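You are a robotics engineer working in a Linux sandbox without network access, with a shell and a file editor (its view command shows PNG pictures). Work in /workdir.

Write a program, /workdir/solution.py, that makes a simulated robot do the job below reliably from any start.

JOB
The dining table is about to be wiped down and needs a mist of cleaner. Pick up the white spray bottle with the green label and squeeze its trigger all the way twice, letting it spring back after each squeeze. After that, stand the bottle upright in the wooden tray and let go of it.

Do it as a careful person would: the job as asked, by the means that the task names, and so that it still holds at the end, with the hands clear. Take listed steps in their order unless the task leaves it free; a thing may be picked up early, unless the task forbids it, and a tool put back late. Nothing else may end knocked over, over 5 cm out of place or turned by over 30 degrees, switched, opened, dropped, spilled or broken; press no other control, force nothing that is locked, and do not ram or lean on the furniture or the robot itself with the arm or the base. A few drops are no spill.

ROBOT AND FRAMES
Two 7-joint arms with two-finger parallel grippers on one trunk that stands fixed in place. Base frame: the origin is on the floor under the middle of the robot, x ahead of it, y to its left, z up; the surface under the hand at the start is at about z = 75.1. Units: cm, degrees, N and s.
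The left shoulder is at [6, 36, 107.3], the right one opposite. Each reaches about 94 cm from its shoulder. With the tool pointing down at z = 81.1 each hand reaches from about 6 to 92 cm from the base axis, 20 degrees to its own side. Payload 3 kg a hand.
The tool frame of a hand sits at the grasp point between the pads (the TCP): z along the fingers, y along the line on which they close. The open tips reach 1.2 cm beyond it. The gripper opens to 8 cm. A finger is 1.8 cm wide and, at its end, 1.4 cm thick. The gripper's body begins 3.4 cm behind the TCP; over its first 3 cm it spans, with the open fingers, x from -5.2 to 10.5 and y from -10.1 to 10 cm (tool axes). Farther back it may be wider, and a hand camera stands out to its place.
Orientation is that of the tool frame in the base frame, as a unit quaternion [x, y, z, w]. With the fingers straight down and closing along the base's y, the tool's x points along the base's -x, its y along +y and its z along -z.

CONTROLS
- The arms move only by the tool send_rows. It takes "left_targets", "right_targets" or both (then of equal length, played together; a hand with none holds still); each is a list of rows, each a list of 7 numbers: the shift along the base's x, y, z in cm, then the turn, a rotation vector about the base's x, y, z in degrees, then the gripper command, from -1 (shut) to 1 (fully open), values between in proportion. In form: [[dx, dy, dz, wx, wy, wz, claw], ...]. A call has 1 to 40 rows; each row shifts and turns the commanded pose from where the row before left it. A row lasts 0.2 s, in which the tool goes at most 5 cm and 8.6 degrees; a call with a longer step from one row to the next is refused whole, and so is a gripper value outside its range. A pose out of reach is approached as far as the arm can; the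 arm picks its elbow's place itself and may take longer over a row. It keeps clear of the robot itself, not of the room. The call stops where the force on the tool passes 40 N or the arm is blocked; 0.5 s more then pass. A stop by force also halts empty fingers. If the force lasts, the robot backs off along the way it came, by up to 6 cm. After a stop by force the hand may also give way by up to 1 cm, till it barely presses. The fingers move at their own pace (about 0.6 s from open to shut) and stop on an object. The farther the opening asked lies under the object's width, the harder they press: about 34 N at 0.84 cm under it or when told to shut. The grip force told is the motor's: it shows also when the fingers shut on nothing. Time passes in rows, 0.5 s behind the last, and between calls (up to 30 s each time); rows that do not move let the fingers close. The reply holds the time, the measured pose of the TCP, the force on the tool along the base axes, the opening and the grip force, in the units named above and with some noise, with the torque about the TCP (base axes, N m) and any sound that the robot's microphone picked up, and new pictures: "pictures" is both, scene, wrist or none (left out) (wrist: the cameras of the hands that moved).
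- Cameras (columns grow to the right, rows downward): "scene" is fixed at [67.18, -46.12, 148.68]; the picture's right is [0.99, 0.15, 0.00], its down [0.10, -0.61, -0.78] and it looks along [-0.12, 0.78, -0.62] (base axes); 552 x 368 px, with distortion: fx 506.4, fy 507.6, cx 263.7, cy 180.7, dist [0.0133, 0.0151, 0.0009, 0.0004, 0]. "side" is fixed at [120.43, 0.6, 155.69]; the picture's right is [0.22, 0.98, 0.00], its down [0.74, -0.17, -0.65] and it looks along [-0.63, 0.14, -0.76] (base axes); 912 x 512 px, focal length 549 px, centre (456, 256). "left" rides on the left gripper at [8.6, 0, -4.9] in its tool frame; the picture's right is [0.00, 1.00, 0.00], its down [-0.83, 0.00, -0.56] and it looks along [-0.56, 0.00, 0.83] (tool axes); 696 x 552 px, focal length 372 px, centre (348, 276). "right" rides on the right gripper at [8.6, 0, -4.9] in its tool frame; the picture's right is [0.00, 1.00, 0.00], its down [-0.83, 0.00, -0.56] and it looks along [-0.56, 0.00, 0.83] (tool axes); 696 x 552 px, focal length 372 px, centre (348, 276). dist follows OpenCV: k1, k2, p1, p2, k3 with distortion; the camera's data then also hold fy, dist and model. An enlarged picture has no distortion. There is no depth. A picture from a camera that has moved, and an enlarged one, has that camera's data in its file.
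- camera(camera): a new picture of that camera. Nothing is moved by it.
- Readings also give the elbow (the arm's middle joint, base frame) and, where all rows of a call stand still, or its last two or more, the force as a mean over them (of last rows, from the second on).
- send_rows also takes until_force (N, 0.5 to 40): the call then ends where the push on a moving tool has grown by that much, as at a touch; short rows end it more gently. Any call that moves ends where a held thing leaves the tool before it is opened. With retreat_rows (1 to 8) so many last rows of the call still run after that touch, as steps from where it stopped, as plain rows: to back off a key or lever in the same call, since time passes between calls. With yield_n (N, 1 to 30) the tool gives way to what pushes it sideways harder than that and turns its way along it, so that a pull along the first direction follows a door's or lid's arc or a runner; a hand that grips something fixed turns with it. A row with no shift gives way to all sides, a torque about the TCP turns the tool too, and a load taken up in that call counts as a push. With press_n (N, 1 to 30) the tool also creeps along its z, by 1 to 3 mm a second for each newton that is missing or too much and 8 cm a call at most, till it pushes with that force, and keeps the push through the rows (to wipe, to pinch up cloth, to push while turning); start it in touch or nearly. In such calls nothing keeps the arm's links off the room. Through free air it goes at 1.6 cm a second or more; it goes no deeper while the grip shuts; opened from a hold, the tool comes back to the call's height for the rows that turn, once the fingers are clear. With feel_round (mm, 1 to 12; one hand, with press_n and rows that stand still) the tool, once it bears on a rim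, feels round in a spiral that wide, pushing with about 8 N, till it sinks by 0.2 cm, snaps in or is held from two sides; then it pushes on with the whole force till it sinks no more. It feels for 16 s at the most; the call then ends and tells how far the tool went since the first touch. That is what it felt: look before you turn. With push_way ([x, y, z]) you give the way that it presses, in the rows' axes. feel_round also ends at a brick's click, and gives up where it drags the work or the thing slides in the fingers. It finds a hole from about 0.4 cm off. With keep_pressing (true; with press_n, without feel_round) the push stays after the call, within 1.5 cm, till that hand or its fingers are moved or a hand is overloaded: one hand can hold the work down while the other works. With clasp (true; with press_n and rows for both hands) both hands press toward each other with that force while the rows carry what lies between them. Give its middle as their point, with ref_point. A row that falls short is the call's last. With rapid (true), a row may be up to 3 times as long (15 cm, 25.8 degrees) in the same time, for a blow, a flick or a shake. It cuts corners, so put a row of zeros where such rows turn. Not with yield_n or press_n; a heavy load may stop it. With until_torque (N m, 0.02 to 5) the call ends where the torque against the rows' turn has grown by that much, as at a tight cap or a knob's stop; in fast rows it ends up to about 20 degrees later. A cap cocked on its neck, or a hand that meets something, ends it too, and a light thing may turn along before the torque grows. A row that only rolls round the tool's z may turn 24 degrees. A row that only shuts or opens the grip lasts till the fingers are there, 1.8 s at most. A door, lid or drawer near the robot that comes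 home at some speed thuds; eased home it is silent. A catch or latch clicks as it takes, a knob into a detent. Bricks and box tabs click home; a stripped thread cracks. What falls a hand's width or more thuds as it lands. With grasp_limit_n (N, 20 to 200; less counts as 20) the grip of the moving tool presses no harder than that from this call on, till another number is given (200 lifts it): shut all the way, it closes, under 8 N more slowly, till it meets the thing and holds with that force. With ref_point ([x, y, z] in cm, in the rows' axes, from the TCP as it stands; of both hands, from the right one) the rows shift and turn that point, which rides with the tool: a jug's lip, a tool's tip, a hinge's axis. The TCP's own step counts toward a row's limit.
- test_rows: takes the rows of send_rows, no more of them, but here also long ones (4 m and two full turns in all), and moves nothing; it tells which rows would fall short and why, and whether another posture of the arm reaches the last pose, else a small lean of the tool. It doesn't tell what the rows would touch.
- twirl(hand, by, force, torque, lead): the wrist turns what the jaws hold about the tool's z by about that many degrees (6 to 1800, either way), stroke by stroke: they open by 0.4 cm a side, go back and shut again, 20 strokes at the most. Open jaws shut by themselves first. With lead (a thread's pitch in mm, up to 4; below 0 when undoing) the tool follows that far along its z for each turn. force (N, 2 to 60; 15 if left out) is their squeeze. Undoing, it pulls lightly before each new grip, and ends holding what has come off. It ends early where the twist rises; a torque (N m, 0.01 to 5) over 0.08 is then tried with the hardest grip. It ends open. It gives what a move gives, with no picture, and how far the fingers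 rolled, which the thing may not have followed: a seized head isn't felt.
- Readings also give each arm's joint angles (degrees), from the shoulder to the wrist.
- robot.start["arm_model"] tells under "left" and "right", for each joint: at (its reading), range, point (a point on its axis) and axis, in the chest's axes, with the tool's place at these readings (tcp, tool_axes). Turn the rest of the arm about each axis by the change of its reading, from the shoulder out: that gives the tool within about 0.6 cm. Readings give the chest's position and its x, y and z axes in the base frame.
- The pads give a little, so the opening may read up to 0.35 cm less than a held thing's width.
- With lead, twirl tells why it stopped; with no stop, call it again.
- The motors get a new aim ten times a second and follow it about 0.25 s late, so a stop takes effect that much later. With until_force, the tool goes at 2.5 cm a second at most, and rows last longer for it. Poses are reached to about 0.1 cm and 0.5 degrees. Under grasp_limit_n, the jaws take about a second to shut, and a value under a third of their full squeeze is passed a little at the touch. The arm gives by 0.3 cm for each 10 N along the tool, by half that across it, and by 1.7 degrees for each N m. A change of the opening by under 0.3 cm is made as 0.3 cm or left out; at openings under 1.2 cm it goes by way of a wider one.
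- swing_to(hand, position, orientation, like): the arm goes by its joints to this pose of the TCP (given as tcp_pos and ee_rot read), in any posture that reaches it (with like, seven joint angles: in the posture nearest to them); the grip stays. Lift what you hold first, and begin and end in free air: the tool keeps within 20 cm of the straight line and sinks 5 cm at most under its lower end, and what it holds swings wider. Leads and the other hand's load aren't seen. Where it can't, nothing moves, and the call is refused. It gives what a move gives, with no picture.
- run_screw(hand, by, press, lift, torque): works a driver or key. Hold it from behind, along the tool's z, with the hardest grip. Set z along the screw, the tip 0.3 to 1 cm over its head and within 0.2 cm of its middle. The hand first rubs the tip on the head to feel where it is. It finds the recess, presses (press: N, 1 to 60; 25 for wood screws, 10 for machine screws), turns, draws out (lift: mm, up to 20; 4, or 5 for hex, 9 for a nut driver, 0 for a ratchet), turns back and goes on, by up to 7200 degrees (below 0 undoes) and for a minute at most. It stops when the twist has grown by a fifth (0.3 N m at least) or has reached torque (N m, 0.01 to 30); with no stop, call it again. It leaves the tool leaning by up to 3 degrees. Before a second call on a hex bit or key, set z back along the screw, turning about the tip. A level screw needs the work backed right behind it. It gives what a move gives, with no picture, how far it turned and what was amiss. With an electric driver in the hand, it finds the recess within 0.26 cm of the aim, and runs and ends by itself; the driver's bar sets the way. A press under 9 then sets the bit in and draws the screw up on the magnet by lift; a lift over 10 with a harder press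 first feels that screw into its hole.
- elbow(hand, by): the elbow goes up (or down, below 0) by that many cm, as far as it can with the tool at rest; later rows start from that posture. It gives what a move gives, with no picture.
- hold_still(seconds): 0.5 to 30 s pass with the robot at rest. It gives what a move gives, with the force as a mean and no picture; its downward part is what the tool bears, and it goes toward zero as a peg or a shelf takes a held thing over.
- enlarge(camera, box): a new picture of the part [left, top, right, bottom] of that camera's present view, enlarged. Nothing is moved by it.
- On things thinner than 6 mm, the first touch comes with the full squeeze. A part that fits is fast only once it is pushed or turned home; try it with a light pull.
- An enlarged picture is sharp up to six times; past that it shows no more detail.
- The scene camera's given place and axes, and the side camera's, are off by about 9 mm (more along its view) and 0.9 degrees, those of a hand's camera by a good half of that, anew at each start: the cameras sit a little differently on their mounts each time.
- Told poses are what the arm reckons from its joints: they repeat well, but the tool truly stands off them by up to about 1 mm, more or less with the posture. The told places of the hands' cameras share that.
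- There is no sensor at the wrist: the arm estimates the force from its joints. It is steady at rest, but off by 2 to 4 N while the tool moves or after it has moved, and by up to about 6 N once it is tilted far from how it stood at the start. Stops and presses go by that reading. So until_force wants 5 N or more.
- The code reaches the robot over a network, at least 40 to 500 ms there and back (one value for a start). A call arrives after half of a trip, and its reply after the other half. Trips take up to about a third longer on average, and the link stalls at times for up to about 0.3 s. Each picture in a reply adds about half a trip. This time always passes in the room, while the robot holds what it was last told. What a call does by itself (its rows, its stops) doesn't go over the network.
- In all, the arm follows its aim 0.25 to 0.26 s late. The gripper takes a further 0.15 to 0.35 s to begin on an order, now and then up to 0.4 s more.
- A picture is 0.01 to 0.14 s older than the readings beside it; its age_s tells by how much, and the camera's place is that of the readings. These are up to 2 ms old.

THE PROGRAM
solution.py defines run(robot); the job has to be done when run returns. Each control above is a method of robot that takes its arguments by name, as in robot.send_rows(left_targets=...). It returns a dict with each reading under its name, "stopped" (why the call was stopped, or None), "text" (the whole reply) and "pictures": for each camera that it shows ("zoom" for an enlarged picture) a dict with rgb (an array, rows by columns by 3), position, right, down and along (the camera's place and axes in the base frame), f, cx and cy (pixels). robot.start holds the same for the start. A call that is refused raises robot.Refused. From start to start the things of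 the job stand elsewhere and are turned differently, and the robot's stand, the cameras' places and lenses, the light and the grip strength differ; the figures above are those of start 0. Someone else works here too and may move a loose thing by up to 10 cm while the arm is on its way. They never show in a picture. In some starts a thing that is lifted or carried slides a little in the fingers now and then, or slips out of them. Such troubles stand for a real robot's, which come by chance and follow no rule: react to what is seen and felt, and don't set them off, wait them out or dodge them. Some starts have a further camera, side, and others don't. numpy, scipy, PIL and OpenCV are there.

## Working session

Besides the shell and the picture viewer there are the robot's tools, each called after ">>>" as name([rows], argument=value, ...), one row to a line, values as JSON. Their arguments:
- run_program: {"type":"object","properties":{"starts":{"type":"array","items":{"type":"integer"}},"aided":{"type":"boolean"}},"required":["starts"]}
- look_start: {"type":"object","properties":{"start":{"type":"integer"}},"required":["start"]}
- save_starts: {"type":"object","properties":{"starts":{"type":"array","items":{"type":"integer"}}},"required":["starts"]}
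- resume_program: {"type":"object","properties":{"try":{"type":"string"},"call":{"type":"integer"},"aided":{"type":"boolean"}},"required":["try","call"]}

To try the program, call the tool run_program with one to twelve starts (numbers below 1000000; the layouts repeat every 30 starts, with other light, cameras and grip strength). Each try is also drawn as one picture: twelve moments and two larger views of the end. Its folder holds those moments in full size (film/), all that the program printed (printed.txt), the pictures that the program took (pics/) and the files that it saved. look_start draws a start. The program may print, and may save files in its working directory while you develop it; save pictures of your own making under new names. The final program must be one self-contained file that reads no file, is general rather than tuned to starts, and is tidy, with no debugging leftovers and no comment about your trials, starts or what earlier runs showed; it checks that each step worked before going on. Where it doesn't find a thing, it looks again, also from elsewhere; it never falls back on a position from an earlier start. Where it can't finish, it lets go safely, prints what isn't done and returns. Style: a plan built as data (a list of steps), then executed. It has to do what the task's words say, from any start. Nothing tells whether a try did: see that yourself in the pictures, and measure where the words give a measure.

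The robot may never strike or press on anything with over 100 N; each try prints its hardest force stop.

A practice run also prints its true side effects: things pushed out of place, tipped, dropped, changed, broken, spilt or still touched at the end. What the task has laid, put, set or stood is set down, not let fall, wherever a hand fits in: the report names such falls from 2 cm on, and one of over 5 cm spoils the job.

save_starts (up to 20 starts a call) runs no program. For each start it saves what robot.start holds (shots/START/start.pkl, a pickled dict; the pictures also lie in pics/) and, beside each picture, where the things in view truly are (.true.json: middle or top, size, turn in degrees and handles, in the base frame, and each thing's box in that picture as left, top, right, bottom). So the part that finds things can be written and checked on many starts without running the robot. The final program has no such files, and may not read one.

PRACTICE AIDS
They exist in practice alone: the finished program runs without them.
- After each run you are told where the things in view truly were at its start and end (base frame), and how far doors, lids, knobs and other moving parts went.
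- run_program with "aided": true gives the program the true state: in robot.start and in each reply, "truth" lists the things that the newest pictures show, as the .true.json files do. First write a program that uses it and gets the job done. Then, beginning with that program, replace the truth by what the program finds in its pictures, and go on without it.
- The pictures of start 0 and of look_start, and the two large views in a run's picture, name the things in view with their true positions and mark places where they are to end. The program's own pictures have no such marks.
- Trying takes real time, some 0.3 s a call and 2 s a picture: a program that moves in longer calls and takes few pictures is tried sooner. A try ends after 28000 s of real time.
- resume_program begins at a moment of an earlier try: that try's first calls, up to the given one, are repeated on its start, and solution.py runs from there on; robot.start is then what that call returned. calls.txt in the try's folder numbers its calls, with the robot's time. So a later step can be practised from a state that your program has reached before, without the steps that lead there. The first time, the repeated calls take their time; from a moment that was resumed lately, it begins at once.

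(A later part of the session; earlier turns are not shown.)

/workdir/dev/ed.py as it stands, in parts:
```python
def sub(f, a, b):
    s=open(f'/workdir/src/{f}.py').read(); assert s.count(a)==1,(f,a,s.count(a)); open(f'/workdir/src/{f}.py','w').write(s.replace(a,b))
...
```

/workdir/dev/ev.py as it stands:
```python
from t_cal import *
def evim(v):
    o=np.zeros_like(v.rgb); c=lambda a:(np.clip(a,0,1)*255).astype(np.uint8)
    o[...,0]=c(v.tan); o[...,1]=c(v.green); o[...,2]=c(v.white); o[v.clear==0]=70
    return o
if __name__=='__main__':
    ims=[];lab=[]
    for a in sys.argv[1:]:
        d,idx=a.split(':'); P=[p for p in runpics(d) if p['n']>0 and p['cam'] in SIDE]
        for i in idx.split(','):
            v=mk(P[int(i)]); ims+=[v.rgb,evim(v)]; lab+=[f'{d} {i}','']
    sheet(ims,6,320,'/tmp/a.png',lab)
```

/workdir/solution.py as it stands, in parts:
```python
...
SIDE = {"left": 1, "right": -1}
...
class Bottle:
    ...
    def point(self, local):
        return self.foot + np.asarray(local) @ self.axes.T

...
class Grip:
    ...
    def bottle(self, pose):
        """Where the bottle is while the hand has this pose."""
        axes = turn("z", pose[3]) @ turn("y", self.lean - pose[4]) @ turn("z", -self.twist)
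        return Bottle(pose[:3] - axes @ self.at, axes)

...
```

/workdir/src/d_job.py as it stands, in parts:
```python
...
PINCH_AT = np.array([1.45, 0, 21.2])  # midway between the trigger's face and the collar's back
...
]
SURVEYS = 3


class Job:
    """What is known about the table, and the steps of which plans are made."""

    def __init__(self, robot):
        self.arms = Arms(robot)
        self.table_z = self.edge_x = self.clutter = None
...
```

```bash
cd /workdir; cat src/a_view.py src/b_bottle.py
```

```text
import contextlib
import itertools

import cv2
import numpy as np
from scipy.optimize import least_squares
from scipy.spatial.transform import Rotation

UP = np.array([0.0, 0.0, 1.0])
SIDE = {"left": 1, "right": -1}
OTHER = {"left": "right", "right": "left"}
TABLE_Z = 75.1


def wrap(angle):
    return (angle + 180.0) % 360.0 - 180.0


def turn(axis, angle):
    """Rotation matrix about the base axis 'x', 'y' or 'z'."""
    c, s = np.cos(np.radians(angle)), np.sin(np.radians(angle))
    about_z = np.array([[c, -s, 0], [s, c, 0], [0, 0, 1]])
    return np.roll(about_z, "zxy".index(axis), axis=(0, 1))


def bearing(vector):
    return float(np.degrees(np.arctan2(vector[1], vector[0])))


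def box(xs, ys, zs):
    return np.array(list(itertools.product(xs, ys, zs)), float)


def ramp(value, low, high):
    """Goes from -1 at low to +1 at high."""
    return np.clip((2 * value - low - high) / (high - low), -1, 1)


def fill_hull(image, pixels, value):
    corners = np.round(np.clip(pixels, -2e4, 2e4) * 16).astype(np.int32)
    cv2.fillConvexPoly(image, cv2.convexHull(corners), value, shift=4)


def colour_evidence(rgb):
    """How much each pixel (-1 to 1) looks like the bottle's white, its green, its label, and the tray."""
    def shades(blur):
        r, g, b = cv2.split(cv2.GaussianBlur(rgb.astype(np.float32), None, blur))
        value = np.maximum(np.maximum(r, g), b)
        saturation = (value - np.minimum(np.minimum(r, g), b)) / (value + 5)
        hue = np.degrees(np.arctan2(1.732 * (g - b), 2 * r - g - b))
        return hue, saturation, value, (g - np.maximum(r, b)) / (g + 15)

    hue, saturation, value, greenness = shades(0.8)
    white = np.minimum(-ramp(saturation, 0.22, 0.38), ramp(value, 65, 115))
    green = ramp(greenness, 0.01, 0.15)
    label = np.maximum(np.maximum(white, green), np.minimum(ramp(hue, 30, 45), 0))
    hue, saturation, value, _ = shades(2.0)
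    tan = np.minimum(np.minimum(ramp(hue, 20, 25), -ramp(hue, 37, 42)), ramp(value, 40, 75))
    return white, green, label, tan * np.clip(ramp(saturation, -0.05, 0.45), 0, 1)


def climb(score, steps, rounds):
    """Pattern search from zero for the highest score; steps of 0 stay fixed."""
    x = np.zeros(len(steps))
    best = score(x)
    moves = np.diag(steps)[np.flatnonzero(steps)]
    slants = [(a + sign * b) * 0.7 for a, b in itertools.combinations(moves, 2) for sign in (1, -1)]
    for scale in 0.5 ** np.arange(rounds):
        for _ in range(12):
            before = best
            for move, sign in itertools.product([*moves, *slants], (scale, -scale)):
                trial = score(x + sign * move)
                if trial > best:
                    best, x = trial, x + sign * move
            if best <= before:
                break
    return x


class View:
    """A picture from a hand camera, with its place and its colour classes."""

    def __init__(self, hand, picture, fingers):
        self.hand = hand
        self.rgb = np.ascontiguousarray(picture["rgb"], dtype=np.uint8)
        self.focal = picture["f"]
        self.centre = np.array([picture["cx"], picture["cy"]]) - 0.5
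        self.told_axes = np.array([picture[k] for k in ("right", "down", "along")])
        self.told_position = np.array(picture["position"], float)
        self.remount(np.zeros(6))
        self.upward = self.told_axes[2, 2] > 0  # against the pale room only the green parts stand out
        self.clear = np.ones(self.rgb.shape[:2], np.uint8)
        for finger in [] if self.upward else fingers:
            fill_hull(self.clear, self.project(finger), 0)
        if self.upward:
            balanced = self.rgb * (self.rgb.mean() / self.rgb.mean((0, 1)))
            classes = (0, colour_evidence(balanced)[1], 0, 0)
        else:
            classes = colour_evidence(self.rgb)
        self.white, self.green, self.label, self.tan = ((self.clear * c).astype(np.float32) for c in classes)

    def remount(self, error):
        """Applies the camera's mounting error: shift (cm) and turn (degrees)."""
        self.position = self.told_position + error[:3] @ self.told_axes
        self.axes = Rotation.from_rotvec(error[3:], degrees=True).as_matrix() @ self.told_axes

    def project(self, points):
        local = (points - self.position) @ self.axes.T
        return self.centre + self.focal * local[..., :2] / np.maximum(local[..., 2:], 0.3)

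    def cast(self, pixels, z):
        """The points at height z that these pixels look at."""
        rays = (pixels - self.centre) / self.focal @ self.axes[:2] + self.axes[2]
        return self.position + rays * (z - self.position[2]) / np.minimum(rays[..., 2:], -1e-3)

    def sample(self, image, points):
        pixels = np.clip(self.project(points), -9, 9999).astype(np.float32)
        return cv2.remap(image, pixels, None, cv2.INTER_LINEAR)


def plane_grid(z, cell):
    xs, ys = np.arange(20, 125, cell), np.arange(-75, 75, cell)
    return np.stack(np.meshgrid(xs, ys, [z], indexing="ij"), -1)[:, :, 0]


def grain_matches(views):
    """Pairs of pixels that show the same spot of the table top in two views."""
    cell, half, slack = 0.16, 14, 20
    grid = plane_grid(TABLE_Z, cell)
    span = half + slack
    tops, usable = [], []
    for view in views:
        grey = np.log(view.rgb.astype(np.float32) @ np.float32([0.5, 0.35, 0.15]) + 10)
        top = view.sample(grey, grid)
        tops.append(np.tanh(6 * (cv2.GaussianBlur(top, None, 1.0) - cv2.GaussianBlur(top, None, 4.0))))
        usable.append(cv2.erode(view.sample(view.clear, grid), np.ones((2 * half + 9,) * 2, np.uint8)))
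    inner = np.zeros_like(usable[0])
    inner[span:-span, span:-span] = 1
    for i, j in itertools.combinations(range(len(views)), 2):
        spots = cv2.goodFeaturesToTrack(tops[i], 400, 0.01, half, mask=usable[i] & usable[j] & inner, blockSize=17)
        here, there = [], []
        for u, v in [] if spots is None else spots[:, 0].astype(int):
            patch = tops[i][v - half:v + half + 1, u - half:u + half + 1]
            area = tops[j][v - span:v + span + 1, u - span:u + span + 1]
            fit = cv2.matchTemplate(area, patch, cv2.TM_CCOEFF_NORMED)
            _, best, _, (c, r) = cv2.minMaxLoc(fit)
            if best < 0.65 or not (0 < r < 2 * slack and 0 < c < 2 * slack):
                continue
            before, after = fit[[r - 1, r], [c, c - 1]], fit[[r + 1, r], [c, c + 1]]
            shift = np.array([r, c]) - slack + (after - before) / (2 * (2 * best - before - after) + 1e-9)
            here.append(grid[v, u])
            there.append(grid[v, u] + cell * np.append(shift, 0))
        if here:
            yield views[i], views[i].project(np.array(here)), views[j], views[j].project(np.array(there))


def calibrate(views):
    """From the wood grain: both cameras' mounting errors, the table's height and the x of its near edge."""
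    matches = list(grain_matches(views))
    spread = np.array(([0.4] * 3 + [0.4] * 3) * 2 + [0.5])

    def misfit(x, tolerance):
        for view in views:
            view.remount(x[:6] if view.hand == "left" else x[6:12])
        parts = [x / spread]
        for a, in_a, b, in_b in matches:
            gap = (a.cast(in_a, TABLE_Z + x[12]) - b.cast(in_b, TABLE_Z + x[12]))[:, :2]
            size = np.sum(gap ** 2, axis=1, keepdims=True)
            parts.append((0.7 * gap / np.sqrt(size + tolerance ** 2)).ravel())
        return np.concatenate(parts)

    x = np.zeros(13)
    for tolerance in (1.0, 0.4, 0.15, 0.08):
        x = least_squares(misfit, x, args=(tolerance,), max_nfev=25).x
        if tolerance < 0.2 and abs(x[12]) < 0.6:
            spread[12] = 0.02  # the stated height is borne out, and is more exact than this estimate
    agree = np.linalg.norm(misfit(x, 0.1)[13:].reshape(-1, 2), axis=1) < 0.5
    if agree.sum() < 100:
        return None
    spots = np.vstack([a.cast(in_a, TABLE_Z + x[12]) for a, in_a, _, _ in matches])[agree]
    return {"left": x[:6], "right": x[6:12]}, TABLE_Z + x[12], np.percentile(spots[:, 0], 2)
from a_view import *
from dataclasses import dataclass, replace
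# ---------------------------------------------------------------- the bottle and the tray


def loft(sections, power=2.0):
    """Points on a stack of oval sections, each given as (height, half length, half width)."""
    t = np.linspace(0, 2 * np.pi, 20, endpoint=False)
    c, s = (np.sign(v) * np.abs(v) ** (2 / power) for v in (np.cos(t), np.sin(t)))
    return np.vstack([np.c_[a * c, b * s, np.full_like(t, z)] for z, a, b in sections])


def slab(outline, half_width):
    return np.array([(x, y, z) for x, z in outline for y in (-half_width, half_width)])


# The bottle as convex parts: origin in the middle of its foot, x along the nozzle, z up.
WHITE, GREEN, LABEL = 1, 2, 3
TRIGGER_PARTS = [
    (GREEN, slab([(3.1, 24.45), (3.85, 24.7), (4.55, 22.0), (3.92, 22.0)], 0.68)),
    (GREEN, slab([(3.92, 22.0), (4.55, 22.0), (4.28, 20.25), (3.82, 20.25)], 0.68)),
]
BOTTLE_PARTS = [
    (LABEL, loft([(0, 4.6, 2.45), (0.7, 5.1, 2.85), (8, 5.15, 2.88)], 2.6)),
    (WHITE, loft([(8, 5.15, 2.88), (10.3, 5.1, 2.82), (12, 4.7, 2.7), (14, 3.65, 2.27), (16.5, 2.15, 1.62)], 2.4)),
    (WHITE, loft([(16.5, 2.15, 1.62), (18.2, 1.35, 1.3)])),
    (WHITE, loft([(18.2, 1.3, 1.3), (20.9, 1.3, 1.3)])),
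    (GREEN, loft([(20.9, 1.55, 1.55), (22.7, 1.55, 1.55)])),
    (GREEN, loft([(22.7, 1.03, 1.03), (23.8, 1.03, 1.03)])),
    (WHITE, slab([(-3.8, 23.0), (-3.2, 22.6), (-1.6, 23.7), (-3.15, 25.7)], 1.2)),
    (WHITE, slab([(-1.6, 23.8), (1.3, 23.9), (4.28, 24.9), (4.28, 26.85), (-2.5, 26.55), (-3.15, 25.7)], 1.18)),
    (GREEN, slab([(4.3, 25.2), (5.58, 25.2), (5.58, 26.65), (4.3, 26.65)], 0.72)),
    *TRIGGER_PARTS,
]
BOTTLE_POINTS = np.vstack([points for _, points in BOTTLE_PARTS])
PART_SPLITS = np.cumsum([len(points) for _, points in BOTTLE_PARTS])[:-1]
PART_BOUNDS = np.array([(points.min(0), points.max(0)) for _, points in BOTTLE_PARTS])
TRIGGER_POINTS = slice(PART_SPLITS[-len(TRIGGER_PARTS)], None)
TRIGGER_PIVOT = np.array([3.25, 0, 24.8])
COLLAR = np.array([0, 0, 21.8])
GREEN_MIDDLES = np.array([COLLAR, (5.0, 0, 25.9), (0, 0, 5.0)])
BELLY = BOTTLE_PARTS[0][1]
FOOTPRINT = loft([(0, 5.2, 2.9)], 2.6)

TRAY_HALF = np.array([23.0, 15.5])
TRAY_WALL, TRAY_FLOOR, TRAY_RIM, TRAY_HANDLE = 1.3, 0.9, 4.6, 6.2
TRAY_POINTS = np.vstack([box((-23, 23), (-15.5, 15.5), (0, TRAY_RIM)), box((-23, 23), (-6, 6), [TRAY_HANDLE])])


@dataclass(frozen=True, eq=False)
class Bottle:
    foot: np.ndarray
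    axes: np.ndarray
    pull: float = 0.0  # degrees by which the trigger is drawn in

    @staticmethod
    def standing(foot, heading):
        return Bottle(np.array(foot, float), turn("z", heading))

    @property
    def heading(self):
        return bearing(self.axes[:, 0])

    @property
    def tilt(self):
        return float(np.degrees(np.arccos(np.clip(self.axes[2, 2], -1, 1))))

    @property
    def upright(self):
        return self.tilt < 10

    def point(self, local):
        return self.foot + np.asarray(local) @ self.axes.T

    def nudged(self, change):
        """Shifted along and turned about its own axes at the collar."""
        axes = self.axes @ turn("x", change[3]) @ turn("y", change[4]) @ turn("z", change[5])
        return Bottle(self.point(COLLAR + change[:3]) - axes @ COLLAR, axes)

    def draw(self, view):
        """The colour class that the bottle would give each pixel, and that window of the picture."""
        local = BOTTLE_POINTS.copy()
        local[TRIGGER_POINTS] = TRIGGER_PIVOT + (local[TRIGGER_POINTS] - TRIGGER_PIVOT) @ turn("y", self.pull).T
        pixels = view.project(self.point(local))
        low = np.maximum(pixels.min(0), 0).astype(int)
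        size = np.maximum(np.minimum(pixels.max(0) + 2, view.clear.shape[::-1]).astype(int) - low, 0)
        classes = np.zeros(size[::-1], np.uint8)
        if classes.size:
            eye = (view.position - self.foot) @ self.axes
            distances = np.linalg.norm(np.clip(eye, PART_BOUNDS[:, 0], PART_BOUNDS[:, 1]) - eye, axis=1)
            parts = np.split(pixels - low, PART_SPLITS)
            for i in np.argsort(-distances):
                fill_hull(classes, parts[i], BOTTLE_PARTS[i][0])
        return classes, (slice(low[1], low[1] + size[1]), slice(low[0], low[0] + size[0]))

    def support(self, views):
        """For white, green and label: the summed colour evidence and the number of pixels in sight."""
        evidence, area = np.zeros(3), np.zeros(3)
        for view in views:
            classes, window = self.draw(view)
            if not classes.size:
                continue
            classes *= view.clear[window]
            for i, image in enumerate((view.white, view.green, view.label)):
                mask = (classes == i + 1).view(np.uint8)
                count = cv2.countNonZero(mask)
                area[i] += count
                evidence[i] += count * cv2.mean(image[window], mask)[0]
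        return evidence, area

    def match(self, views):
        """How well the pictures bear this pose out: near 1 for the real bottle."""
        evidence, area = self.support(views)
        return min((evidence[0] + evidence[2]) / (area[0] + area[2] + 300), (evidence[1] + 120) / (area[1] + 120) + 0.3)

    def score(self, views):
        return self.support(views)[0] @ (1, 3, 0.7)

    def refound(self, views, rounds=5):
        """Fitted to the views by sliding and turning it on the surface."""
        vertical = np.arange(3) == np.argmax(np.abs(self.axes[2]))
        return self.fitted(views, np.append(~vertical, 8.0 * vertical), rounds)

    def fitted(self, views, steps, rounds=5):
        """Fitted to the views from these first steps: cm along and degrees about its own axes."""
        return self.nudged(climb(lambda x: self.nudged(x).score(views), steps, rounds))

    def shows_in(self, view, least):
        """Whether a view from close by has the bottle in this place."""
        classes, window = self.draw(view)
        shown = (classes == GREEN if view.upward else classes > 0) & (view.clear[window] > 0)
        return shown.any() and (view.green if view.upward else view.label)[window][shown].mean() > least


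def bottle_guesses(view, z, fallen):
    """Poses that would put a green part of the bottle on one of the picture's green spots."""
    _, _, stats, middles = cv2.connectedComponentsWithStats((view.green > 0.3).astype(np.uint8))
    spots = [middles[i] for i in 1 + np.argsort(-stats[1:, 4]) if stats[i, 4] >= 15]
    kept = []
    for spot in spots:
        if np.linalg.norm(view.cast(spot, z + 20) - view.position) < 90 and all(
                np.linalg.norm(spot - other) > 12 for other in kept):
            kept.append(spot)
    for spot in kept[:8]:
        if fallen:
            for part, heading, roll in itertools.product(GREEN_MIDDLES[:2], range(0, 360, 15), range(0, 360, 90)):
                axes = turn("z", heading) @ turn("y", 90) @ turn("z", roll)
                yield Bottle(view.cast(spot, z + ((part - BELLY) @ axes[2]).max()) - axes @ part, axes)
        else:
            for part, heading in itertools.product(GREEN_MIDDLES, range(0, 360, 20)):
                yield Bottle.standing(view.cast(spot, z + part[2]) - turn("z", heading) @ part, heading)


def find_bottle(views, tray):
    """The bottle, standing or fallen over, in this tray or on the table under it, or None."""
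    z = tray.middle[2]
    fits = []
    for fallen in (False, True):
        rough = []
        for view in views:
            guesses = [guess for guess in bottle_guesses(view, z, fallen) if np.linalg.norm(guess.foot[:2]) < 120]
            guesses.sort(key=lambda guess: -guess.score([view]))
            rough += [guess.refound([view], 2) for guess in guesses[:4]]
        if not rough:
            return None
        best = max(rough, key=lambda bottle: bottle.score(views))
        fits.append(replace(best, foot=best.foot + (tray.ground(best.foot)[2] - z) * UP).refound(views))
        if fits[0].match(views) > 0.8:
            break
    best = max(fits, key=lambda bottle: bottle.score(views))
    if not best.upright:
        propped = best.fitted(views, (0.5, 0.5, 0.5, 4, 4, 12), 4)
        best = propped if propped.score(views) > 1.06 * best.score(views) else best
    lowest = best.point(BOTTLE_POINTS)[:, 2].min() - z
    return best if best.match(views) > 0.62 and best.support(views)[0][1] > 15 and -1.5 < lowest < 2.5 else None


@dataclass(frozen=True, eq=False)
class Tray:
    middle: np.ndarray
    heading: float

    def outline(self):
        return self.middle + TRAY_POINTS @ turn("z", self.heading).T

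    def distance(self, points):
        """How far these points lie outside the tray, seen from above; negative inside."""
        beyond = np.abs(((points - self.middle) @ turn("z", self.heading))[..., :2]) - TRAY_HALF
        return np.linalg.norm(np.maximum(beyond, 0), axis=-1) + np.minimum(beyond.max(-1), 0)

    def ground(self, point):
        """The spot of its floor, or of the table, under this point."""
        return np.append(point[:2], self.middle[2] + TRAY_FLOOR * (self.distance(point) < 0))

    def wall_room(self, foot, heading):
        """The room between the standing bottle and the wall, on either side of it."""
        distances = self.distance(Bottle.standing(foot, heading).point(FOOTPRINT))
        return max(distances.min(), -distances.max() - TRAY_WALL)

    def wall_top(self, foot):
        """The height of the highest wall that a bottle with its foot here could meet."""
        at_end = abs((foot - self.middle) @ turn("z", self.heading)[:, 0]) > TRAY_HALF[0] - 8.5
        return self.middle[2] + (TRAY_HANDLE if at_end else TRAY_RIM)

    def nudged(self, change):
        return Tray(self.middle + turn("z", self.heading) @ (change[0], change[1], 0), self.heading + change[2])

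    def support(self, views):
        """The summed colour evidence within its outline, and the number of pixels there."""
        evidence = area = 0
        for view in views:
            mask = np.zeros_like(view.clear)
            fill_hull(mask, view.project(self.outline()), 1)
            count = cv2.countNonZero(mask)
            evidence, area = evidence + count * cv2.mean(view.tan, mask)[0], area + count
        return evidence, area


def find_tray(views, z):
    """The tray on a table at height z, or None."""
    grid = plane_grid(z + 2.5, 1.0)
    tops = np.array([view.sample(view.tan, grid) for view in views])
    top = tops.sum(0) / np.maximum(np.abs(tops).sum(0), 1)
    offsets = box(range(-28, 29), range(-28, 29), [0]).reshape(57, 57, 3)
    fits = []
    for heading in range(0, 180, 4):
        shape = (Tray(np.zeros(3), heading).distance(offsets) < 0).astype(np.float32)
        _, cover, _, (c, r) = cv2.minMaxLoc(cv2.filter2D(top, -1, shape / shape.sum(), borderType=cv2.BORDER_CONSTANT))
        fits.append((cover, Tray(np.append(grid[r, c, :2], z), heading)))
    cover, rough = max(fits, key=lambda fit: fit[0])
    find_tray.cover = cover  # DEV
    if cover < 0.45:
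        return None
    return rough.nudged(climb(lambda x: rough.nudged(x).support(views)[0], (1.5, 1.5, 3), 3))
```

```bash
cd /workdir; cat src/c_arms.py src/z_dev.py src/z_scn.py build.py; cat lg2; cat dev/sumry.py
```

```text
from b_bottle import *
# ---------------------------------------------------------------- the arms
# A hand's pose is [x, y, z, yaw, lean]. At yaw = lean = 0 the fingers point down and the camera is on the
# robot's side; lean raises the fingers about their closing line, till at 90 they point level along the yaw.

OPEN, SHUT = 8.0, 0.0
TRAVEL, CARRY, SLIDE, CREEP = (4.8, 8.2), (2.6, 6.0), (0.8, 2.0), (0.45, 2.0)  # the most cm and degrees in one row


class Setback(Exception):
    """A step did not work; the rest of the job is planned anew from what the cameras show."""


def tool_axes(pose):
    return turn("z", pose[3]) @ turn("y", -pose[4]) @ np.diag([-1.0, 1.0, -1.0])


def pose_of(position, axes, about):
    """The pose with these tool axes whose yaw lies within half a turn of about."""
    yaw = about + wrap(bearing(axes[:, 1]) - 90 - about)
    along = axes[:, 2] @ turn("z", yaw)
    return np.array([*position, yaw, np.degrees(np.arctan2(along[0], -along[2]))])


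def shifted(pose, shift):
    return pose + np.append(shift, (0, 0))


def backed(pose, distance):
    return shifted(pose, -distance * tool_axes(pose)[:, 2])


def shoulder(hand):
    return np.array([6.0, 36.0 * SIDE[hand], 107.3])


def middle_yaw(hand, position):
    """The yaw at which the wrist's last joint is in the middle of its range."""
    return bearing(position - shoulder(hand)) - 45 * SIDE[hand]


def in_reach(hand, pose):
    """A quick estimate from the arm's stretch and the range of its last joint."""
    along = tool_axes(pose)[:, 2]
    flange = pose[:3] - 20.7 * along - shoulder(hand)
    stretch = np.hypot(flange @ along, np.linalg.norm(flange - (flange @ along) * along) - 8.8)
    return 28 < stretch < 70.5 and abs(pose[3] - middle_yaw(hand, pose[:3])) < 150


def ready_pose(hand):
    """Off to the hand's own side, with its camera looking across the table."""
    return np.array([48.0, 54.0 * SIDE[hand], 122.0, -62.0 * SIDE[hand], 20.0])


class Arms:
    """Moves the hands along poses and takes pictures with their cameras."""

    def __init__(self, robot):
        self.robot = robot
        self.state = robot.start
        self.opening = {hand: OPEN for hand in SIDE}
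        self.mounts = {hand: np.zeros(6) for hand in SIDE}

    def gap(self, hand):
        return self.state[hand + "_finger_gap"]

    def joints(self, hand):
        return np.array(self.state[hand + "_joint angles"], float)

    def load(self, hand):
        return -self.state[hand + "_force"][2]

    def frame(self, hand):
        return np.array(self.state[hand + "_tcp_pos"]), Rotation.from_quat(self.state[hand + "_ee_rot"]).as_matrix()

    def pose(self, hand):
        position, axes = self.frame(hand)
        about = bearing(position - shoulder(hand)) + SIDE[hand] * self.joints(hand)[6]
        return pose_of(position, axes, about)

    def is_at(self, hand, pose):
        miss = self.pose(hand) - pose
        return np.linalg.norm(miss[:3]) < 1.0 and np.abs(wrap(miss[3:])).max() < 4

    def rows(self, hand, way, pace):
        """Rows through these poses that start and end gently."""
        poses = np.array([self.pose(hand), *way])
        legs = np.diff(poses, axis=0)
        lengths = np.maximum(np.linalg.norm(legs[:, :3], axis=1) / pace[0], np.linalg.norm(legs[:, 3:], axis=1) / pace[1])
        marks = np.append(0, np.cumsum(lengths + 1e-6))
        count = int(np.ceil(marks[-1])) + 2
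        strides = np.minimum(np.minimum(np.arange(count), np.arange(count)[::-1]) + 1, 3)
        position, axes = self.frame(hand)
        rows = []
        for mark in np.cumsum(strides) / strides.sum() * marks[-1]:
            pose = np.array([np.interp(mark, marks, column) for column in poses.T])
            spin = Rotation.from_matrix(tool_axes(pose) @ axes.T).as_rotvec(degrees=True)
            spin *= 8.5 / max(np.linalg.norm(spin), 8.5)
            rows.append([*(pose[:3] - position).tolist(), *spin.tolist(), self.claw(hand)])
            position, axes = pose[:3], Rotation.from_rotvec(spin, degrees=True).as_matrix() @ axes
        return rows

    def claw(self, hand):
        return 2 * self.opening[hand] / OPEN - 1

    def rest(self, hand, count):
        return [[0.0] * 6 + [self.claw(hand)]] * count

    def play(self, rows, **options):
        """Plays each hand's rows together; tells why they were stopped, if they were."""
        count = max(map(len, rows.values()))
        for first in range(0, count, 40):
            targets = {hand + "_targets": (own + self.rest(hand, count - len(own)))[first:first + 40]
                       for hand, own in rows.items()}
            self.state = self.robot.send_rows(**targets, **options)
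            if self.state["stopped"]:
                break
        return self.state["stopped"]

    def head_for(self, hand, way, pace, rests=0):
        """Takes the hand along this way as far as it gets."""
        self.play({hand: self.rows(hand, way, pace) + self.rest(hand, rests)})

    def move(self, hand, way, pace=TRAVEL, **options):
        """Takes the hand along this way, and makes sure that it got there."""
        stopped = self.play({hand: self.rows(hand, way, pace)}, **options)
        if not stopped and not self.is_at(hand, way[-1]):
            stopped = self.play({hand: self.rest(hand, 3)})
        if not self.is_at(hand, way[-1]):
            raise Setback(stopped or f"the {hand} hand fell short of its aim")

    def swing(self, hand, pose, joints):
        """Goes to the pose in the posture nearest to these joint angles, if the arm can."""
        with contextlib.suppress(self.robot.Refused):
            self.state = self.robot.swing_to(hand=hand, position=pose[:3].tolist(), like=joints.tolist(),
                                             orientation=Rotation.from_matrix(tool_axes(pose)).as_quat().tolist())

    def feel(self, hand, pose, force):
        """Creeps toward the pose; tells whether a touch ended the move."""
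        return bool(self.play({hand: self.rows(hand, [pose], CREEP)}, until_force=force))

    def can_follow(self, hand, way):
        if not all(in_reach(hand, pose) for a, b in zip(way, way[1:]) for pose in np.linspace(a, b, 12)):
            return False
        reply = self.robot.test_rows(**{hand + "_targets": self.rows(hand, way, (20, 25))[:40]})
        return "fall short" not in reply["text"]

    def set_fingers(self, hand, opening):
        self.opening[hand] = opening
        if self.play({hand: self.rest(hand, 1)}) or self.gap(hand) < opening - 0.3:
            self.play({hand: self.rest(hand, 2)})

    def look(self, hand):
        position, axes = self.frame(hand)
        half = self.gap(hand) / 2
        fingers = [position + box((-1.8, 1.8), (s * (half - 0.9), s * (half + 2.8)), (-4, 2)) @ axes.T for s in (1, -1)]
        view = View(hand, self.robot.camera(camera=hand)["pictures"][hand], fingers)
        view.remount(self.mounts[hand])
        return view


@dataclass(frozen=True, eq=False)
class Grip:
    """How a hand holds the upright bottle."""
    hand: str
    at: np.ndarray  # the grasp point in the bottle's frame
    twist: float  # the hand's yaw less the bottle's heading
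    lean: float
    opening: float = OPEN

    @property
    def kind(self):
        return self.hand, round(self.twist / 15), self.lean

    def pose_on(self, bottle):
        position = bottle.point(self.at)
        axes = bottle.axes @ tool_axes((0, 0, 0, self.twist, self.lean))
        return pose_of(position, axes, middle_yaw(self.hand, position))

    def pose(self, foot, heading):
        return self.pose_on(Bottle.standing(foot, heading))

    def bottle(self, pose):
        """Where the bottle is while the hand has this pose."""
        axes = turn("z", pose[3]) @ turn("y", self.lean - pose[4]) @ turn("z", -self.twist)
        return Bottle(pose[:3] - axes @ self.at, axes)

    def reaches(self, foot, heading):
        return in_reach(self.hand, self.pose(foot, heading))


def head_grip(hand, twist, lean):
    """From above, on the flat sides of the spray head: this leaves the trigger free."""
    return Grip(hand, np.array([0, 0, 25.0 + abs(lean) / 45]), twist, lean)


def neck_grip(hand, twist, lean):
    """From the side, under the collar, with the fingers only half open so that they miss the trigger."""
    return Grip(hand, turn("z", twist) @ (0.7 * np.sign(lean), 0, 19.05), twist, lean, 4.4)


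def fallen_grip(hand, bottle, flipped):
    """From above on a fallen bottle: by the neck, or by the head if it lies on a narrow side."""
    twist = bearing(np.cross(UP, bottle.axes[:, 2]) @ bottle.axes) + (90 if flipped else -90)
    lean, nose_up = -82 if flipped else 82, bottle.axes[2, 0]
    if abs(nose_up) > 0.75:
        return Grip(hand, np.array([0.8 + 2 * nose_up, 0, 25.3]), twist, lean)
    return neck_grip(hand, twist, lean)


# ---- DEV hooks
import json, time, traceback
_LOG = open("log.txt", "w")
def log(*a):
    print(*a, file=_LOG, flush=True)
def _r(a, n=1):
    return np.round(np.asarray(a, float), n).tolist()
def _truth(reply):
    out = ""
    for t in reply.get("truth") or []:
        if t["name"] == "spray bottle": out += f" B{t['centre']} h{wrap(t['yaw'] + 180):.0f} t{t['tilt']}"
        if t["name"] == "spray bottle trigger": out += f" trig {t['now']}"
        if t["name"] == "wooden tray": out += f" T{t['centre'][:2]} {t['yaw']:.0f}"
    return out
class _Spy:
    def __init__(self, robot):
        self._r = robot; self.start = robot.start; self.Refused = robot.Refused
    def __getattr__(self, name):
        def call(**k):
            try:
                r = getattr(self._r, name)(**k)
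            except self._r.Refused as e:
                log("   REFUSED", name, e); raise
            if name == "camera": log("   PIC", k["camera"], _truth(r))
            elif name == "test_rows": log("   TEST", list(k)[0], r["text"][:200])
            else:
                hands = [h for h in SIDE if h + "_targets" in k or k.get("hand") == h]
                ex = [l[:90] for l in r["text"].split("\n") if not l.startswith(("left_", "right_", "chest", "clock")) and "joints allow" not in l]
                log("  ", r["clock"], name[:5], *[f"{h[0]}{_r(r[h + '_tcp_pos'])} n{len(k.get(h + '_targets', []))} q{[round(v) for v in r[h + '_joint angles']]}" for h in hands],
                    "F", _r(r["left_force"], 0), _r(r["right_force"], 0), "gap", r["left_finger_gap"], r["right_finger_gap"], "g", round(r["left_grip_force"]), round(r["right_grip_force"]), _truth(r).split(" T[")[0], *ex)
            return r
        return call
def _show(v):
    if isinstance(v, Bottle): return f"Bottle(mid {_r(v.point((0, 0, 13.5)), 2)} h{v.heading:.1f} t{v.tilt:.1f})"
    if isinstance(v, Tray): return f"Tray({_r(v.middle[:2])} {v.heading:.0f})"
    if isinstance(v, Grip): return f"Grip({v.hand} {_r(v.at, 2)} tw{v.twist:.0f} lean{v.lean:.1f})"
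    if isinstance(v, (tuple, list)): return "(" + ", ".join(map(_show, v)) + ")"
    if isinstance(v, (np.ndarray, float)): return str(_r(v))
    if isinstance(v, View): return v.hand
    return str(v)
def _wrap(name):
    f = getattr(Job, name)
    def g(self, *a):
        log(">", name, _show(a))
        try:
            r = f(self, *a)
        except Setback as e:
            log("< SETBACK", name, e); raise
        extra = {"look_around": lambda: (self.bottle, self.tray, self.table_z, self.edge_x, len(self.clutter)), "grasp": lambda: self.bottle,
                 "watch_tray": lambda: (self.tray, round(find_tray.cover * 100)), "measure_hang": lambda: self.grip}.get(name)
        if r is not None or extra: log("<", name, _show(r), _show(extra()) if extra else "")
        return r
    setattr(Job, name, g)
for _n in "look_around watch_tray measure_hang trigger_pull grasp carry set_down stand_up draw_near reach_for_trigger squeeze leave_trigger make_safe".split():
    if hasattr(Job, _n): _wrap(_n)
_match = Bottle.match
def _m(self, views):
    r = _match(self, views); e, a = self.support(views); log("   match", round(r, 2), _r(e / (a + 1), 2), _r(a, 0), _show(self)); return r
Bottle.match = _m
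_shows = Bottle.shows_in
def _s(self, view, least):
    c, w = self.draw(view); m = (c == GREEN if view.upward else c > 0) & (view.clear[w] > 0)
    v = round(float((view.green if view.upward else view.label)[w][m].mean()), 2) if m.any() else -9
    log("   shows", int(view.upward), [v, v], _show(self)); return _shows(self, view, least)
Bottle.shows_in = _s
_run = run
def run(robot):
    try:
        _run(_Spy(robot))
    except Exception:
        log(traceback.format_exc()); raise


_run0 = _run
def _run(robot):
    b = [t for t in robot.start["truth"] if t["name"] == "spray bottle"][0]["centre"][0]
    scn = {56.7: "A", 47.6: "D", 61.3: "C", 49.6: "B", 72.8: "E", 53.3: "F", 54.3: "G", 63.6: "H"}[b]; print(scn)
    def after(name, f):
        g = getattr(Job, name); done = []
        def h(self, *a):
            r = g(self, *a)
            if not done:
                done.append(1); f(self)
            return r
        setattr(Job, name, h)
    def shift(d, tr=(0, 0, 0)):
        def f(job): job.bottle = job.bottle.nudged(np.array(d, float)); job.tray = job.tray.nudged(tr)
        after("look_around", f)
    def topple(job):
        hand = job.grip.hand; job.lower(hand, LOW_LIFT); p = job.arms.pose(hand)
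        job.arms.set_fingers(hand, 4)
        job.arms.head_for(hand, [shifted(p, job.grip.bottle(p).axes[:, 1] * (10 if scn == "D" else -10))], CARRY, 3)
        job.grip = None
        raise Setback("toppled")
    if scn == "A": shift((0.5, 2, 0, 0, 0, 8))
    if scn == "B": shift((5, -4, 0, 0, 0, 30), (-6, 6, 0))
    if scn == "C": shift((2, 0, 0, 0, 0, 0), (9, 0, 10))
    if scn in "DH": after("carry_to_tray", topple)
    if scn == "E":
        g = Job.can_take
        Job.can_take = lambda s, grip: g(s, grip) and (s.stood or len(s.tried) > 3 or grip.opening < 5)
    if scn == "F":
        def f(job):
            hand = job.grip.hand; p = job.arms.pose(hand); foot = job.held().foot
            s = next(s for s in np.linspace(foot, job.tray.middle, 40) if job.tray.distance(s) < 0)
            job.arms.move(hand, [shifted(p, 3 * UP), shifted(p, (s - foot) * (1, 1, 0) + 3 * UP)], CARRY); raise Setback("over rim")
        after("leave_trigger", f)
    if scn == "G":
        def f(job):
            hand = job.grip.hand; p = job.arms.pose(hand); job.arms.set_fingers(hand, OPEN)
            job.arms.move(hand, [shifted(p, 4 * UP)], CARRY); job.arms.set_fingers(hand, SHUT); job.held()
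        after("squeeze", f)
    _run0(robot)
import sys,re
dev=sys.argv[1:]
out=''
import os
if os.path.exists('/workdir/src/head.txt'): out=open('/workdir/src/head.txt').read()
for i,f in enumerate(('a_view','b_bottle','c_arms','d_job')):
    s=open(f'/workdir/src/{f}.py').read()
    s=re.sub(r'^from [abc]_\w+ import \*\n','',s,flags=re.M).replace('from dataclasses import dataclass, replace\n','')
    if i==0: s=s.replace('import itertools\n','import itertools\nfrom dataclasses import dataclass, replace\n',1)
    out+=('\n\n' if i else '')+s
if dev:
    for f in dev: out+=open(f'/workdir/src/{f}.py').read()
else: out=''.join(l for l in out.splitlines(True) if '# DEV' not in l)
open('/workdir/solution.py','w').write(out); compile(out,'s','exec')
#!/bin/bash
/workdir/lg $1 | grep -v -e PIC -e watch_tray -e '> look' -e ',12[1246]\(\.[0-9]\)\?\] n' -e ',13[126]\(\.[0-9]\)\?\] n' -e match -e shows -e 'every row' -e make_safe -e '< grasp' | cut -c1-${2:-135}
import sys,glob,re
for d in sorted(glob.glob(f'/workdir/runs/{sys.argv[1]}_*'),key=lambda d:int(d.split('start')[-1])):
    t=open(d+'/log.txt').read()
    m=re.findall(r'match ([-\d.]+)',t); m=[x for i,x in enumerate(m) if i==0 or x!=m[i-1]]
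    sh=[(b if u=='1' else a) for u,a,b in re.findall(r'shows (\d) \[([-\d.]+), ([-\d.]+)',t)]
    gr=[f'{h[0]}{z[:2]}/{tw}/{float(l):.0f}' for h,z,tw,l in re.findall(r'> grasp \(Grip\((\w+) \[\S+ \S+ (\S+)\] tw(\S+) lean([-\d.]+)',t)]
    sq=[f'{max(float(a),float(b))}/{g}N/{tr}' for a,b,g,tr in re.findall(r'gap ([\d.]+) ([\d.]+) g (\d\d) \d\d(?:.*trig ([-\d.]+))?',t)]
    hang=re.findall(r'< measure_hang.*Grip\(\w+ \[(\S+), \S+ (\S+)\]',t)
    print(d.split('start')[-1],*gr,'m',*m,'sh',*sh,'hang',*[h[1] for h in hang],'sq',*sq,'pull',*[round(float(x)) for x in re.findall(r'< trigger_pull (\S+)',t)],'cov',*re.findall(r'< watch_tray.*, (\d+)\)',t))
```

```bash
cd /workdir; python3 - <<'E'
import sys; sys.path.insert(0,'dev')
from ed import *
sub('src/d_job.py','''SURVEYS = 3

''','''SURVEYS = 3


def pinch_pose(bottle, hand):
    """The level pose in which this hand, coming from its own side, has trigger and collar between its pads."""
    return np.array([*bottle.point(PINCH_AT + (0, 0.15 * SIDE[hand], 0)), bottle.heading - 90 * SIDE[hand], 90])

''')
E
cat dev/ed.py; python3 build.py; python3 -m pyflakes solution.py; ./lg 013_start7 | cut -c1-170 | grep -v 'every row' | head -70; cat dev/ev2.py; cat dev/picidx.py
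```

```text
def sub(f, a, b):
    s=open(f'/workdir/src/{f}.py').read(); assert s.count(a)==1,(f,a,s.count(a)); open(f'/workdir/src/{f}.py','w').write(s.replace(a,b))
def between(f, a, b, new):
    s=open(f'/workdir/src/{f}.py').read(); i=s.index(a); j=s.index(b,i) if b else len(s); open(f'/workdir/src/{f}.py','w').write(s[:i]+new+s[j:])
> look_around ()
   2.9 l[62,29,126] n11 r[62,-21,126] n11 F [-2,2,2] [0,0,-1] gap 8.01 8.01 g 0 0  B[72.8,-0.6,88.6] h-52 t0
   PIC left  B[72.8,-0.6,88.6] h-52 t0 T[65.8,29.5] -16
   PIC right  B[72.8,-0.6,88.6] h-52 t0 T[65.8,29.5] -16
   8.6 l[61.9,42.2,124] n19 r[62.1,-38,123.9] n19 F [1,2,1] [1,1,-0] gap 8.01 8.01 g 0 0  B[72.8,-0.6,88.6] h-52 t0
   PIC left  B[72.8,-0.6,88.6] h-52 t0 T[65.8,29.5] -16
   PIC right  B[72.8,-0.6,88.6] h-52 t0 T[65.8,29.5] -16
   12.5 l[56,31.9,132.1] n10 r[55.8,-14,132] n10 F [0,1,1] [0,0,1] gap 8.01 8.01 g 0 0  B[72.8,-0.6,88.6] h-52 t0
   PIC left  B[72.8,-0.6,88.6] h-52 t0 T[65.8,29.5] -16
   PIC right  B[72.8,-0.6,88.6] h-52 t0 T[65.8,29.5] -16
   match 0.87 [0.95,0.97,0.68] [6737,622,1670] Bottle(mid [72.64,-0.63,88.63] h-52.5 t0.0)
   match 0.87 [0.95,0.97,0.68] [6737,622,1670] Bottle(mid [72.64,-0.63,88.63] h-52.5 t0.0)
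< look_around None (Bottle(mid [72.64,-0.63,88.63] h-52.5 t0.0),Tray([65.7,29.4] 165),75.1,42.6,576)
   19.6 l[48.1,54.1,121.9] n11 r[48.1,-54,122] n11 F [-0,0,1] [0,0,1] gap 8.01 8.01 g 0 0  B[72.8,-0.6,88.6] h-52 t0
> grasp (Grip(left [0,0.7,19.05] tw90 lean82.0))
   24.2 l[67.3,-4.7,117.2] n17 F [1,-2,-1] [-0,0,-0] gap 8.01 8.01 g 0 0  B[72.8,-0.6,88.6] h-52 t0
   33.8 l[67.4,-4.8,95.2] n11 F [0,-2,1] [0,0,1] gap 8.01 8.01 g 0 0  B[72.8,-0.6,88.6] h-52 t0
   PIC left  B[72.8,-0.6,88.6] h-52 t0 T[65.8,29.5] -16
   shows 1 [0.76,0.76] Bottle(mid [72.99,-0.48,88.63] h-52.8 t0.0)
   36.0 l[69.2,-3.2,94.9] n3 F [0,-3,1] [0,0,1] gap 4.41 8.01 g 0 0  B[72.8,-0.6,88.6] h-52 t0
   39.6 l[73.3,-0.2,94.2] n14 F [2,-4,1] [0,-0,-0] gap 4.41 8.01 g 0 0  B[73.1,-0.6,88.6] h-46 t1
   PIC left  B[73.1,-0.6,88.6] h-46 t1 T[65.8,29.5] -16
   shows 1 [-0.1,-0.1] Bottle(mid [72.64,-0.63,88.63] h-52.5 t0.0)
< SETBACK grasp the bottle isn't between the fingers
> make_safe ()
   43.8 l[67.4,-4.7,117.2] n14 F [0,-2,0] [1,0,1] gap 4.41 8.01 g 0 0  B[72.9,-0.8,88.6] h-46 t0
> look_around ()
   47.9 l[56,32,132] n16 r[56,-14,132.1] n16 F [-2,2,1] [-0,0,-0] gap 8.01 8.01 g 0 0  B[72.9,-0.8,88.6] h-46 t0
   PIC left  B[72.9,-0.8,88.6] h-46 t0 T[65.8,29.5] -16
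   PIC right  B[72.9,-0.8,88.6] h-46 t0 T[65.8,29.5] -16
   match 0.85 [0.95,0.96,0.62] [6690,618,1738] Bottle(mid [72.74,-0.86,88.63] h-44.8 t0.0)
   match 0.85 [0.95,0.96,0.62] [6690,618,1738] Bottle(mid [72.74,-0.86,88.63] h-44.8 t0.0)
< look_around None (Bottle(mid [72.74,-0.86,88.63] h-44.8 t0.0),Tray([65.5,29.5] 164),75.1,42.6,576)
   52.5 l[48,54,122] n11 r[48,-54,122] n11 F [0,1,1] [0,1,0] gap 8.01 8.01 g 0 0  B[72.9,-0.8,88.6] h-46 t0
> grasp (Grip(left [0,0.7,19.05] tw90 lean82.0))
   57.3 l[67.9,-5.6,117.3] n18 F [1,-2,1] [0,-1,2] gap 8.01 8.01 g 0 0  B[72.9,-0.8,88.6] h-46 t0
   67.0 l[68.1,-5.7,95.1] n11 F [0,-3,1] [-0,-1,1] gap 8.01 8.01 g 0 0  B[72.9,-0.8,88.6] h-46 t0
   PIC left  B[72.9,-0.8,88.6] h-46 t0 T[65.8,29.5] -16
   shows 1 [0.76,0.76] Bottle(mid [73.09,-0.64,88.63] h-46.3 t0.0)
   69.2 l[69.7,-3.9,94.8] n3 F [0,-1,1] [-0,-0,1] gap 4.41 8.01 g 0 0  B[72.9,-0.8,88.6] h-46 t0
   72.9 l[73.1,-0.4,94.2] n14 F [-0,-4,1] [-0,0,1] gap 4.41 8.01 g 0 0  B[73.2,-0.8,88.6] h-40 t1
   PIC left  B[73.1,-0.9,88.6] h-39 t0 T[65.8,29.5] -16
   shows 1 [-0.05,-0.05] Bottle(mid [72.74,-0.86,88.63] h-44.8 t0.0)
< SETBACK grasp the bottle isn't between the fingers
> make_safe ()
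   77.1 l[68,-5.6,117.2] n14 F [0,-2,1] [0,0,1] gap 4.41 8.01 g 0 0  B[73.1,-1,88.6] h-38 t0
> look_around ()
   81.1 l[55.9,32,131.8] n16 r[56,-14.1,131.9] n16 F [-2,1,2] [0,0,2] gap 8.01 8.01 g 0 0  B[73.1,-1,88.6] h-38 t0
   PIC left  B[73.1,-1,88.6] h-38 t0 T[65.8,29.5] -16
   PIC right  B[73.1,-1,88.6] h-38 t0 T[65.8,29.5] -16
   match 0.86 [0.95,0.92,0.69] [6692,617,1784] Bottle(mid [72.82,-0.94,88.63] h-38.7 t0.0)
   match 0.86 [0.95,0.92,0.69] [6692,617,1784] Bottle(mid [72.82,-0.94,88.63] h-38.7 t0.0)
< look_around None (Bottle(mid [72.82,-0.94,88.63] h-38.7 t0.0),Tray([65.5,29.5] 164),75.1,42.6,576)
   85.8 l[48,54,122.1] n11 r[48,-54,122] n11 F [-2,0,-0] [0,0,2] gap 8.01 8.01 g 0 0  B[73.1,-1,88.6] h-38 t0
> grasp (Grip(right [0,0.7,19.05] tw90 lean82.0))
   89.6 r[68.6,-6.1,117.3] n13 F [-1,1,1] [1,1,0] gap 8.01 8.01 g 0 0  B[73.1,-1,88.6] h-38 t0
   99.3 r[68.7,-6.2,95.3] n11 F [-1,2,2] [1,1,0] gap 8.01 8.01 g 0 0  B[73.1,-1,88.6] h-38 t0
   PIC right  B[73.1,-1,88.6] h-38 t0 T[65.8,29.5] -16
   shows 1 [0.8,0.8] Bottle(mid [73.02,-1.04,88.63] h-38.9 t0.0)
   101.4 r[70.1,-4.2,94.8] n3 F [-0,1,2] [-0,2,1] gap 8.01 4.41 g 0 0  B[73.1,-1,88.6] h-38 t0
   105.1 r[73.2,-0.4,94.2] n14 F [-1,1,1] [-0,-0,0] gap 8.01 4.41 g 0 0  B[73.2,-1.1,88.6] h-34 t0
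   PIC right  B[73.2,-1.1,88.6] h-34 t0 T[65.8,29.5] -16
   shows 1 [-0.58,-0.58] Bottle(mid [72.82,-0.94,88.63] h-38.7 t0.0)
< SETBACK grasp the bottle isn't between the fingers
> make_safe ()
   109.3 r[68.6,-6.2,117.2] n14 F [-0,2,1] [0,1,-0] gap 8.01 4.41 g 0 0  B[73.2,-1.1,88.6] h-34 t0
> look_around ()
   113.2 l[56,32.1,132] n15 r[56,-14.1,132] n15 F [-3,2,1] [1,0,-0] gap 8.01 8.01 g 0 0  B[73.2,-1.1,88.6] h-34 t0
   PIC left  B[73.2,-1.1,88.6] h-34 t0 T[65.8,29.5] -16
   PIC right  B[73.2,-1.1,88.6] h-34 t0 T[65.8,29.5] -16
from ev import *
ims=[];lab=[]
for a in sys.argv[1:]:
    d,idx=a.split(':'); P=[p for p in runpics(d) if p['n']>0 and p['cam'] in SIDE]
    for i in idx.split(','):
        p=P[int(i)]; v=View(p['cam'],p,[]); ims+=[v.rgb,evim(v)]; lab+=[f'{d} {i}','']
sheet(ims,6,290,'/tmp/a.png',lab)
import sys
i=-1
for l in open(f'/workdir/runs/{sys.argv[1]}/log.txt'):
    if 'PIC' in l: i+=1
    if 'shows' in l: print(i,l.split('Bottle')[0].strip()[8:],end=' | ')
print()Traceback (most recent call last):
  File "<stdin>", line 3, in <module>
  File "/workdir/dev/ed.py", line 3, in sub
    s=open(f'/workdir/src/{f}.py').read(); assert s.count(a)==1,(f,a,s.count(a)); open(f'/workdir/src/{f}.py','w').write(s.replace(a,b))
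      ~~~~^^^^^^^^^^^^^^^^^^^^^^^^
FileNotFoundError: [Errno 2] No such file or directory: '/workdir/src/src/d_job.py.py'
python3.13: No module named pyflakes
```

```bash
cd /workdir; python3 - <<'E'
import sys; sys.path.insert(0,'dev')
from ed import *
sub('d_job','''SURVEYS = 3

''','''SURVEYS = 3


def pinch_pose(bottle, hand):
    """The level pose in which this hand, coming from its own side, has trigger and collar between its pads."""
    return np.array([*bottle.point(PINCH_AT + (0, 0.15 * SIDE[hand], 0)), bottle.heading - 90 * SIDE[hand], 90])

''')
E
cat > dev/lint.py <<'E'
import ast,builtins,sys,re,symtable
src=open('/workdir/solution.py').read()
top=symtable.symtable(src,'s','exec'); defined={s.get_name() for s in top.get_symbols() if s.is_assigned() or s.is_imported() or s.is_namespace()}
def walk(t):
    for s in t.get_symbols():
        if s.is_global() and s.is_referenced() and s.get_name() not in defined and not hasattr(builtins,s.get_name()): print('undefined',s.get_name(),t.get_name())
    for c in t.get_children(): walk(c)
walk(top)
tree=ast.parse(src)
names=defined|{n.name for n in ast.walk(tree) if isinstance(n,ast.FunctionDef)}
for n in names:
    if len(re.findall(r'\b'+n+r'\b',src))<2 and not n.startswith('_') and n!='run': print('unused',n)
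for c in [n for n in tree.body if isinstance(n,ast.ClassDef)]:
    have={n.name for n in c.body if isinstance(n,ast.FunctionDef)}|{n.target.id for n in c.body if isinstance(n,ast.AnnAssign)}
    at=[n for n in ast.walk(c) if isinstance(n,ast.Attribute) and isinstance(n.value,ast.Name) and n.value.id=='self']
    have|={n.attr for n in at if isinstance(n.ctx,ast.Store)}
    for n in at:
        if n.attr not in have: print('no attr',c.name,n.attr)
if len(sys.argv)>1:
    for i,l in enumerate(src.split('\n')):
        if len(l)>120: print('long',i+1,len(l))
E
python3 build.py; python3 dev/lint.py x; python3 dev/picidx.py 013_start7; cd dev; python3 ev2.py 013_start7:6,7,15
```

```text
long 505 122
long 767 121
long 892 121
long 996 121
long 1032 125
6 [0.76, 0.76] | 7 [-0.1, -0.1] | 10 [0.76, 0.76] | 11 [-0.05, -0.05] | 14 [0.8, 0.8] | 15 [-0.58, -0.58] | 18 [0.79, 0.79] | 19 [-0.61, -0.61] | 
```

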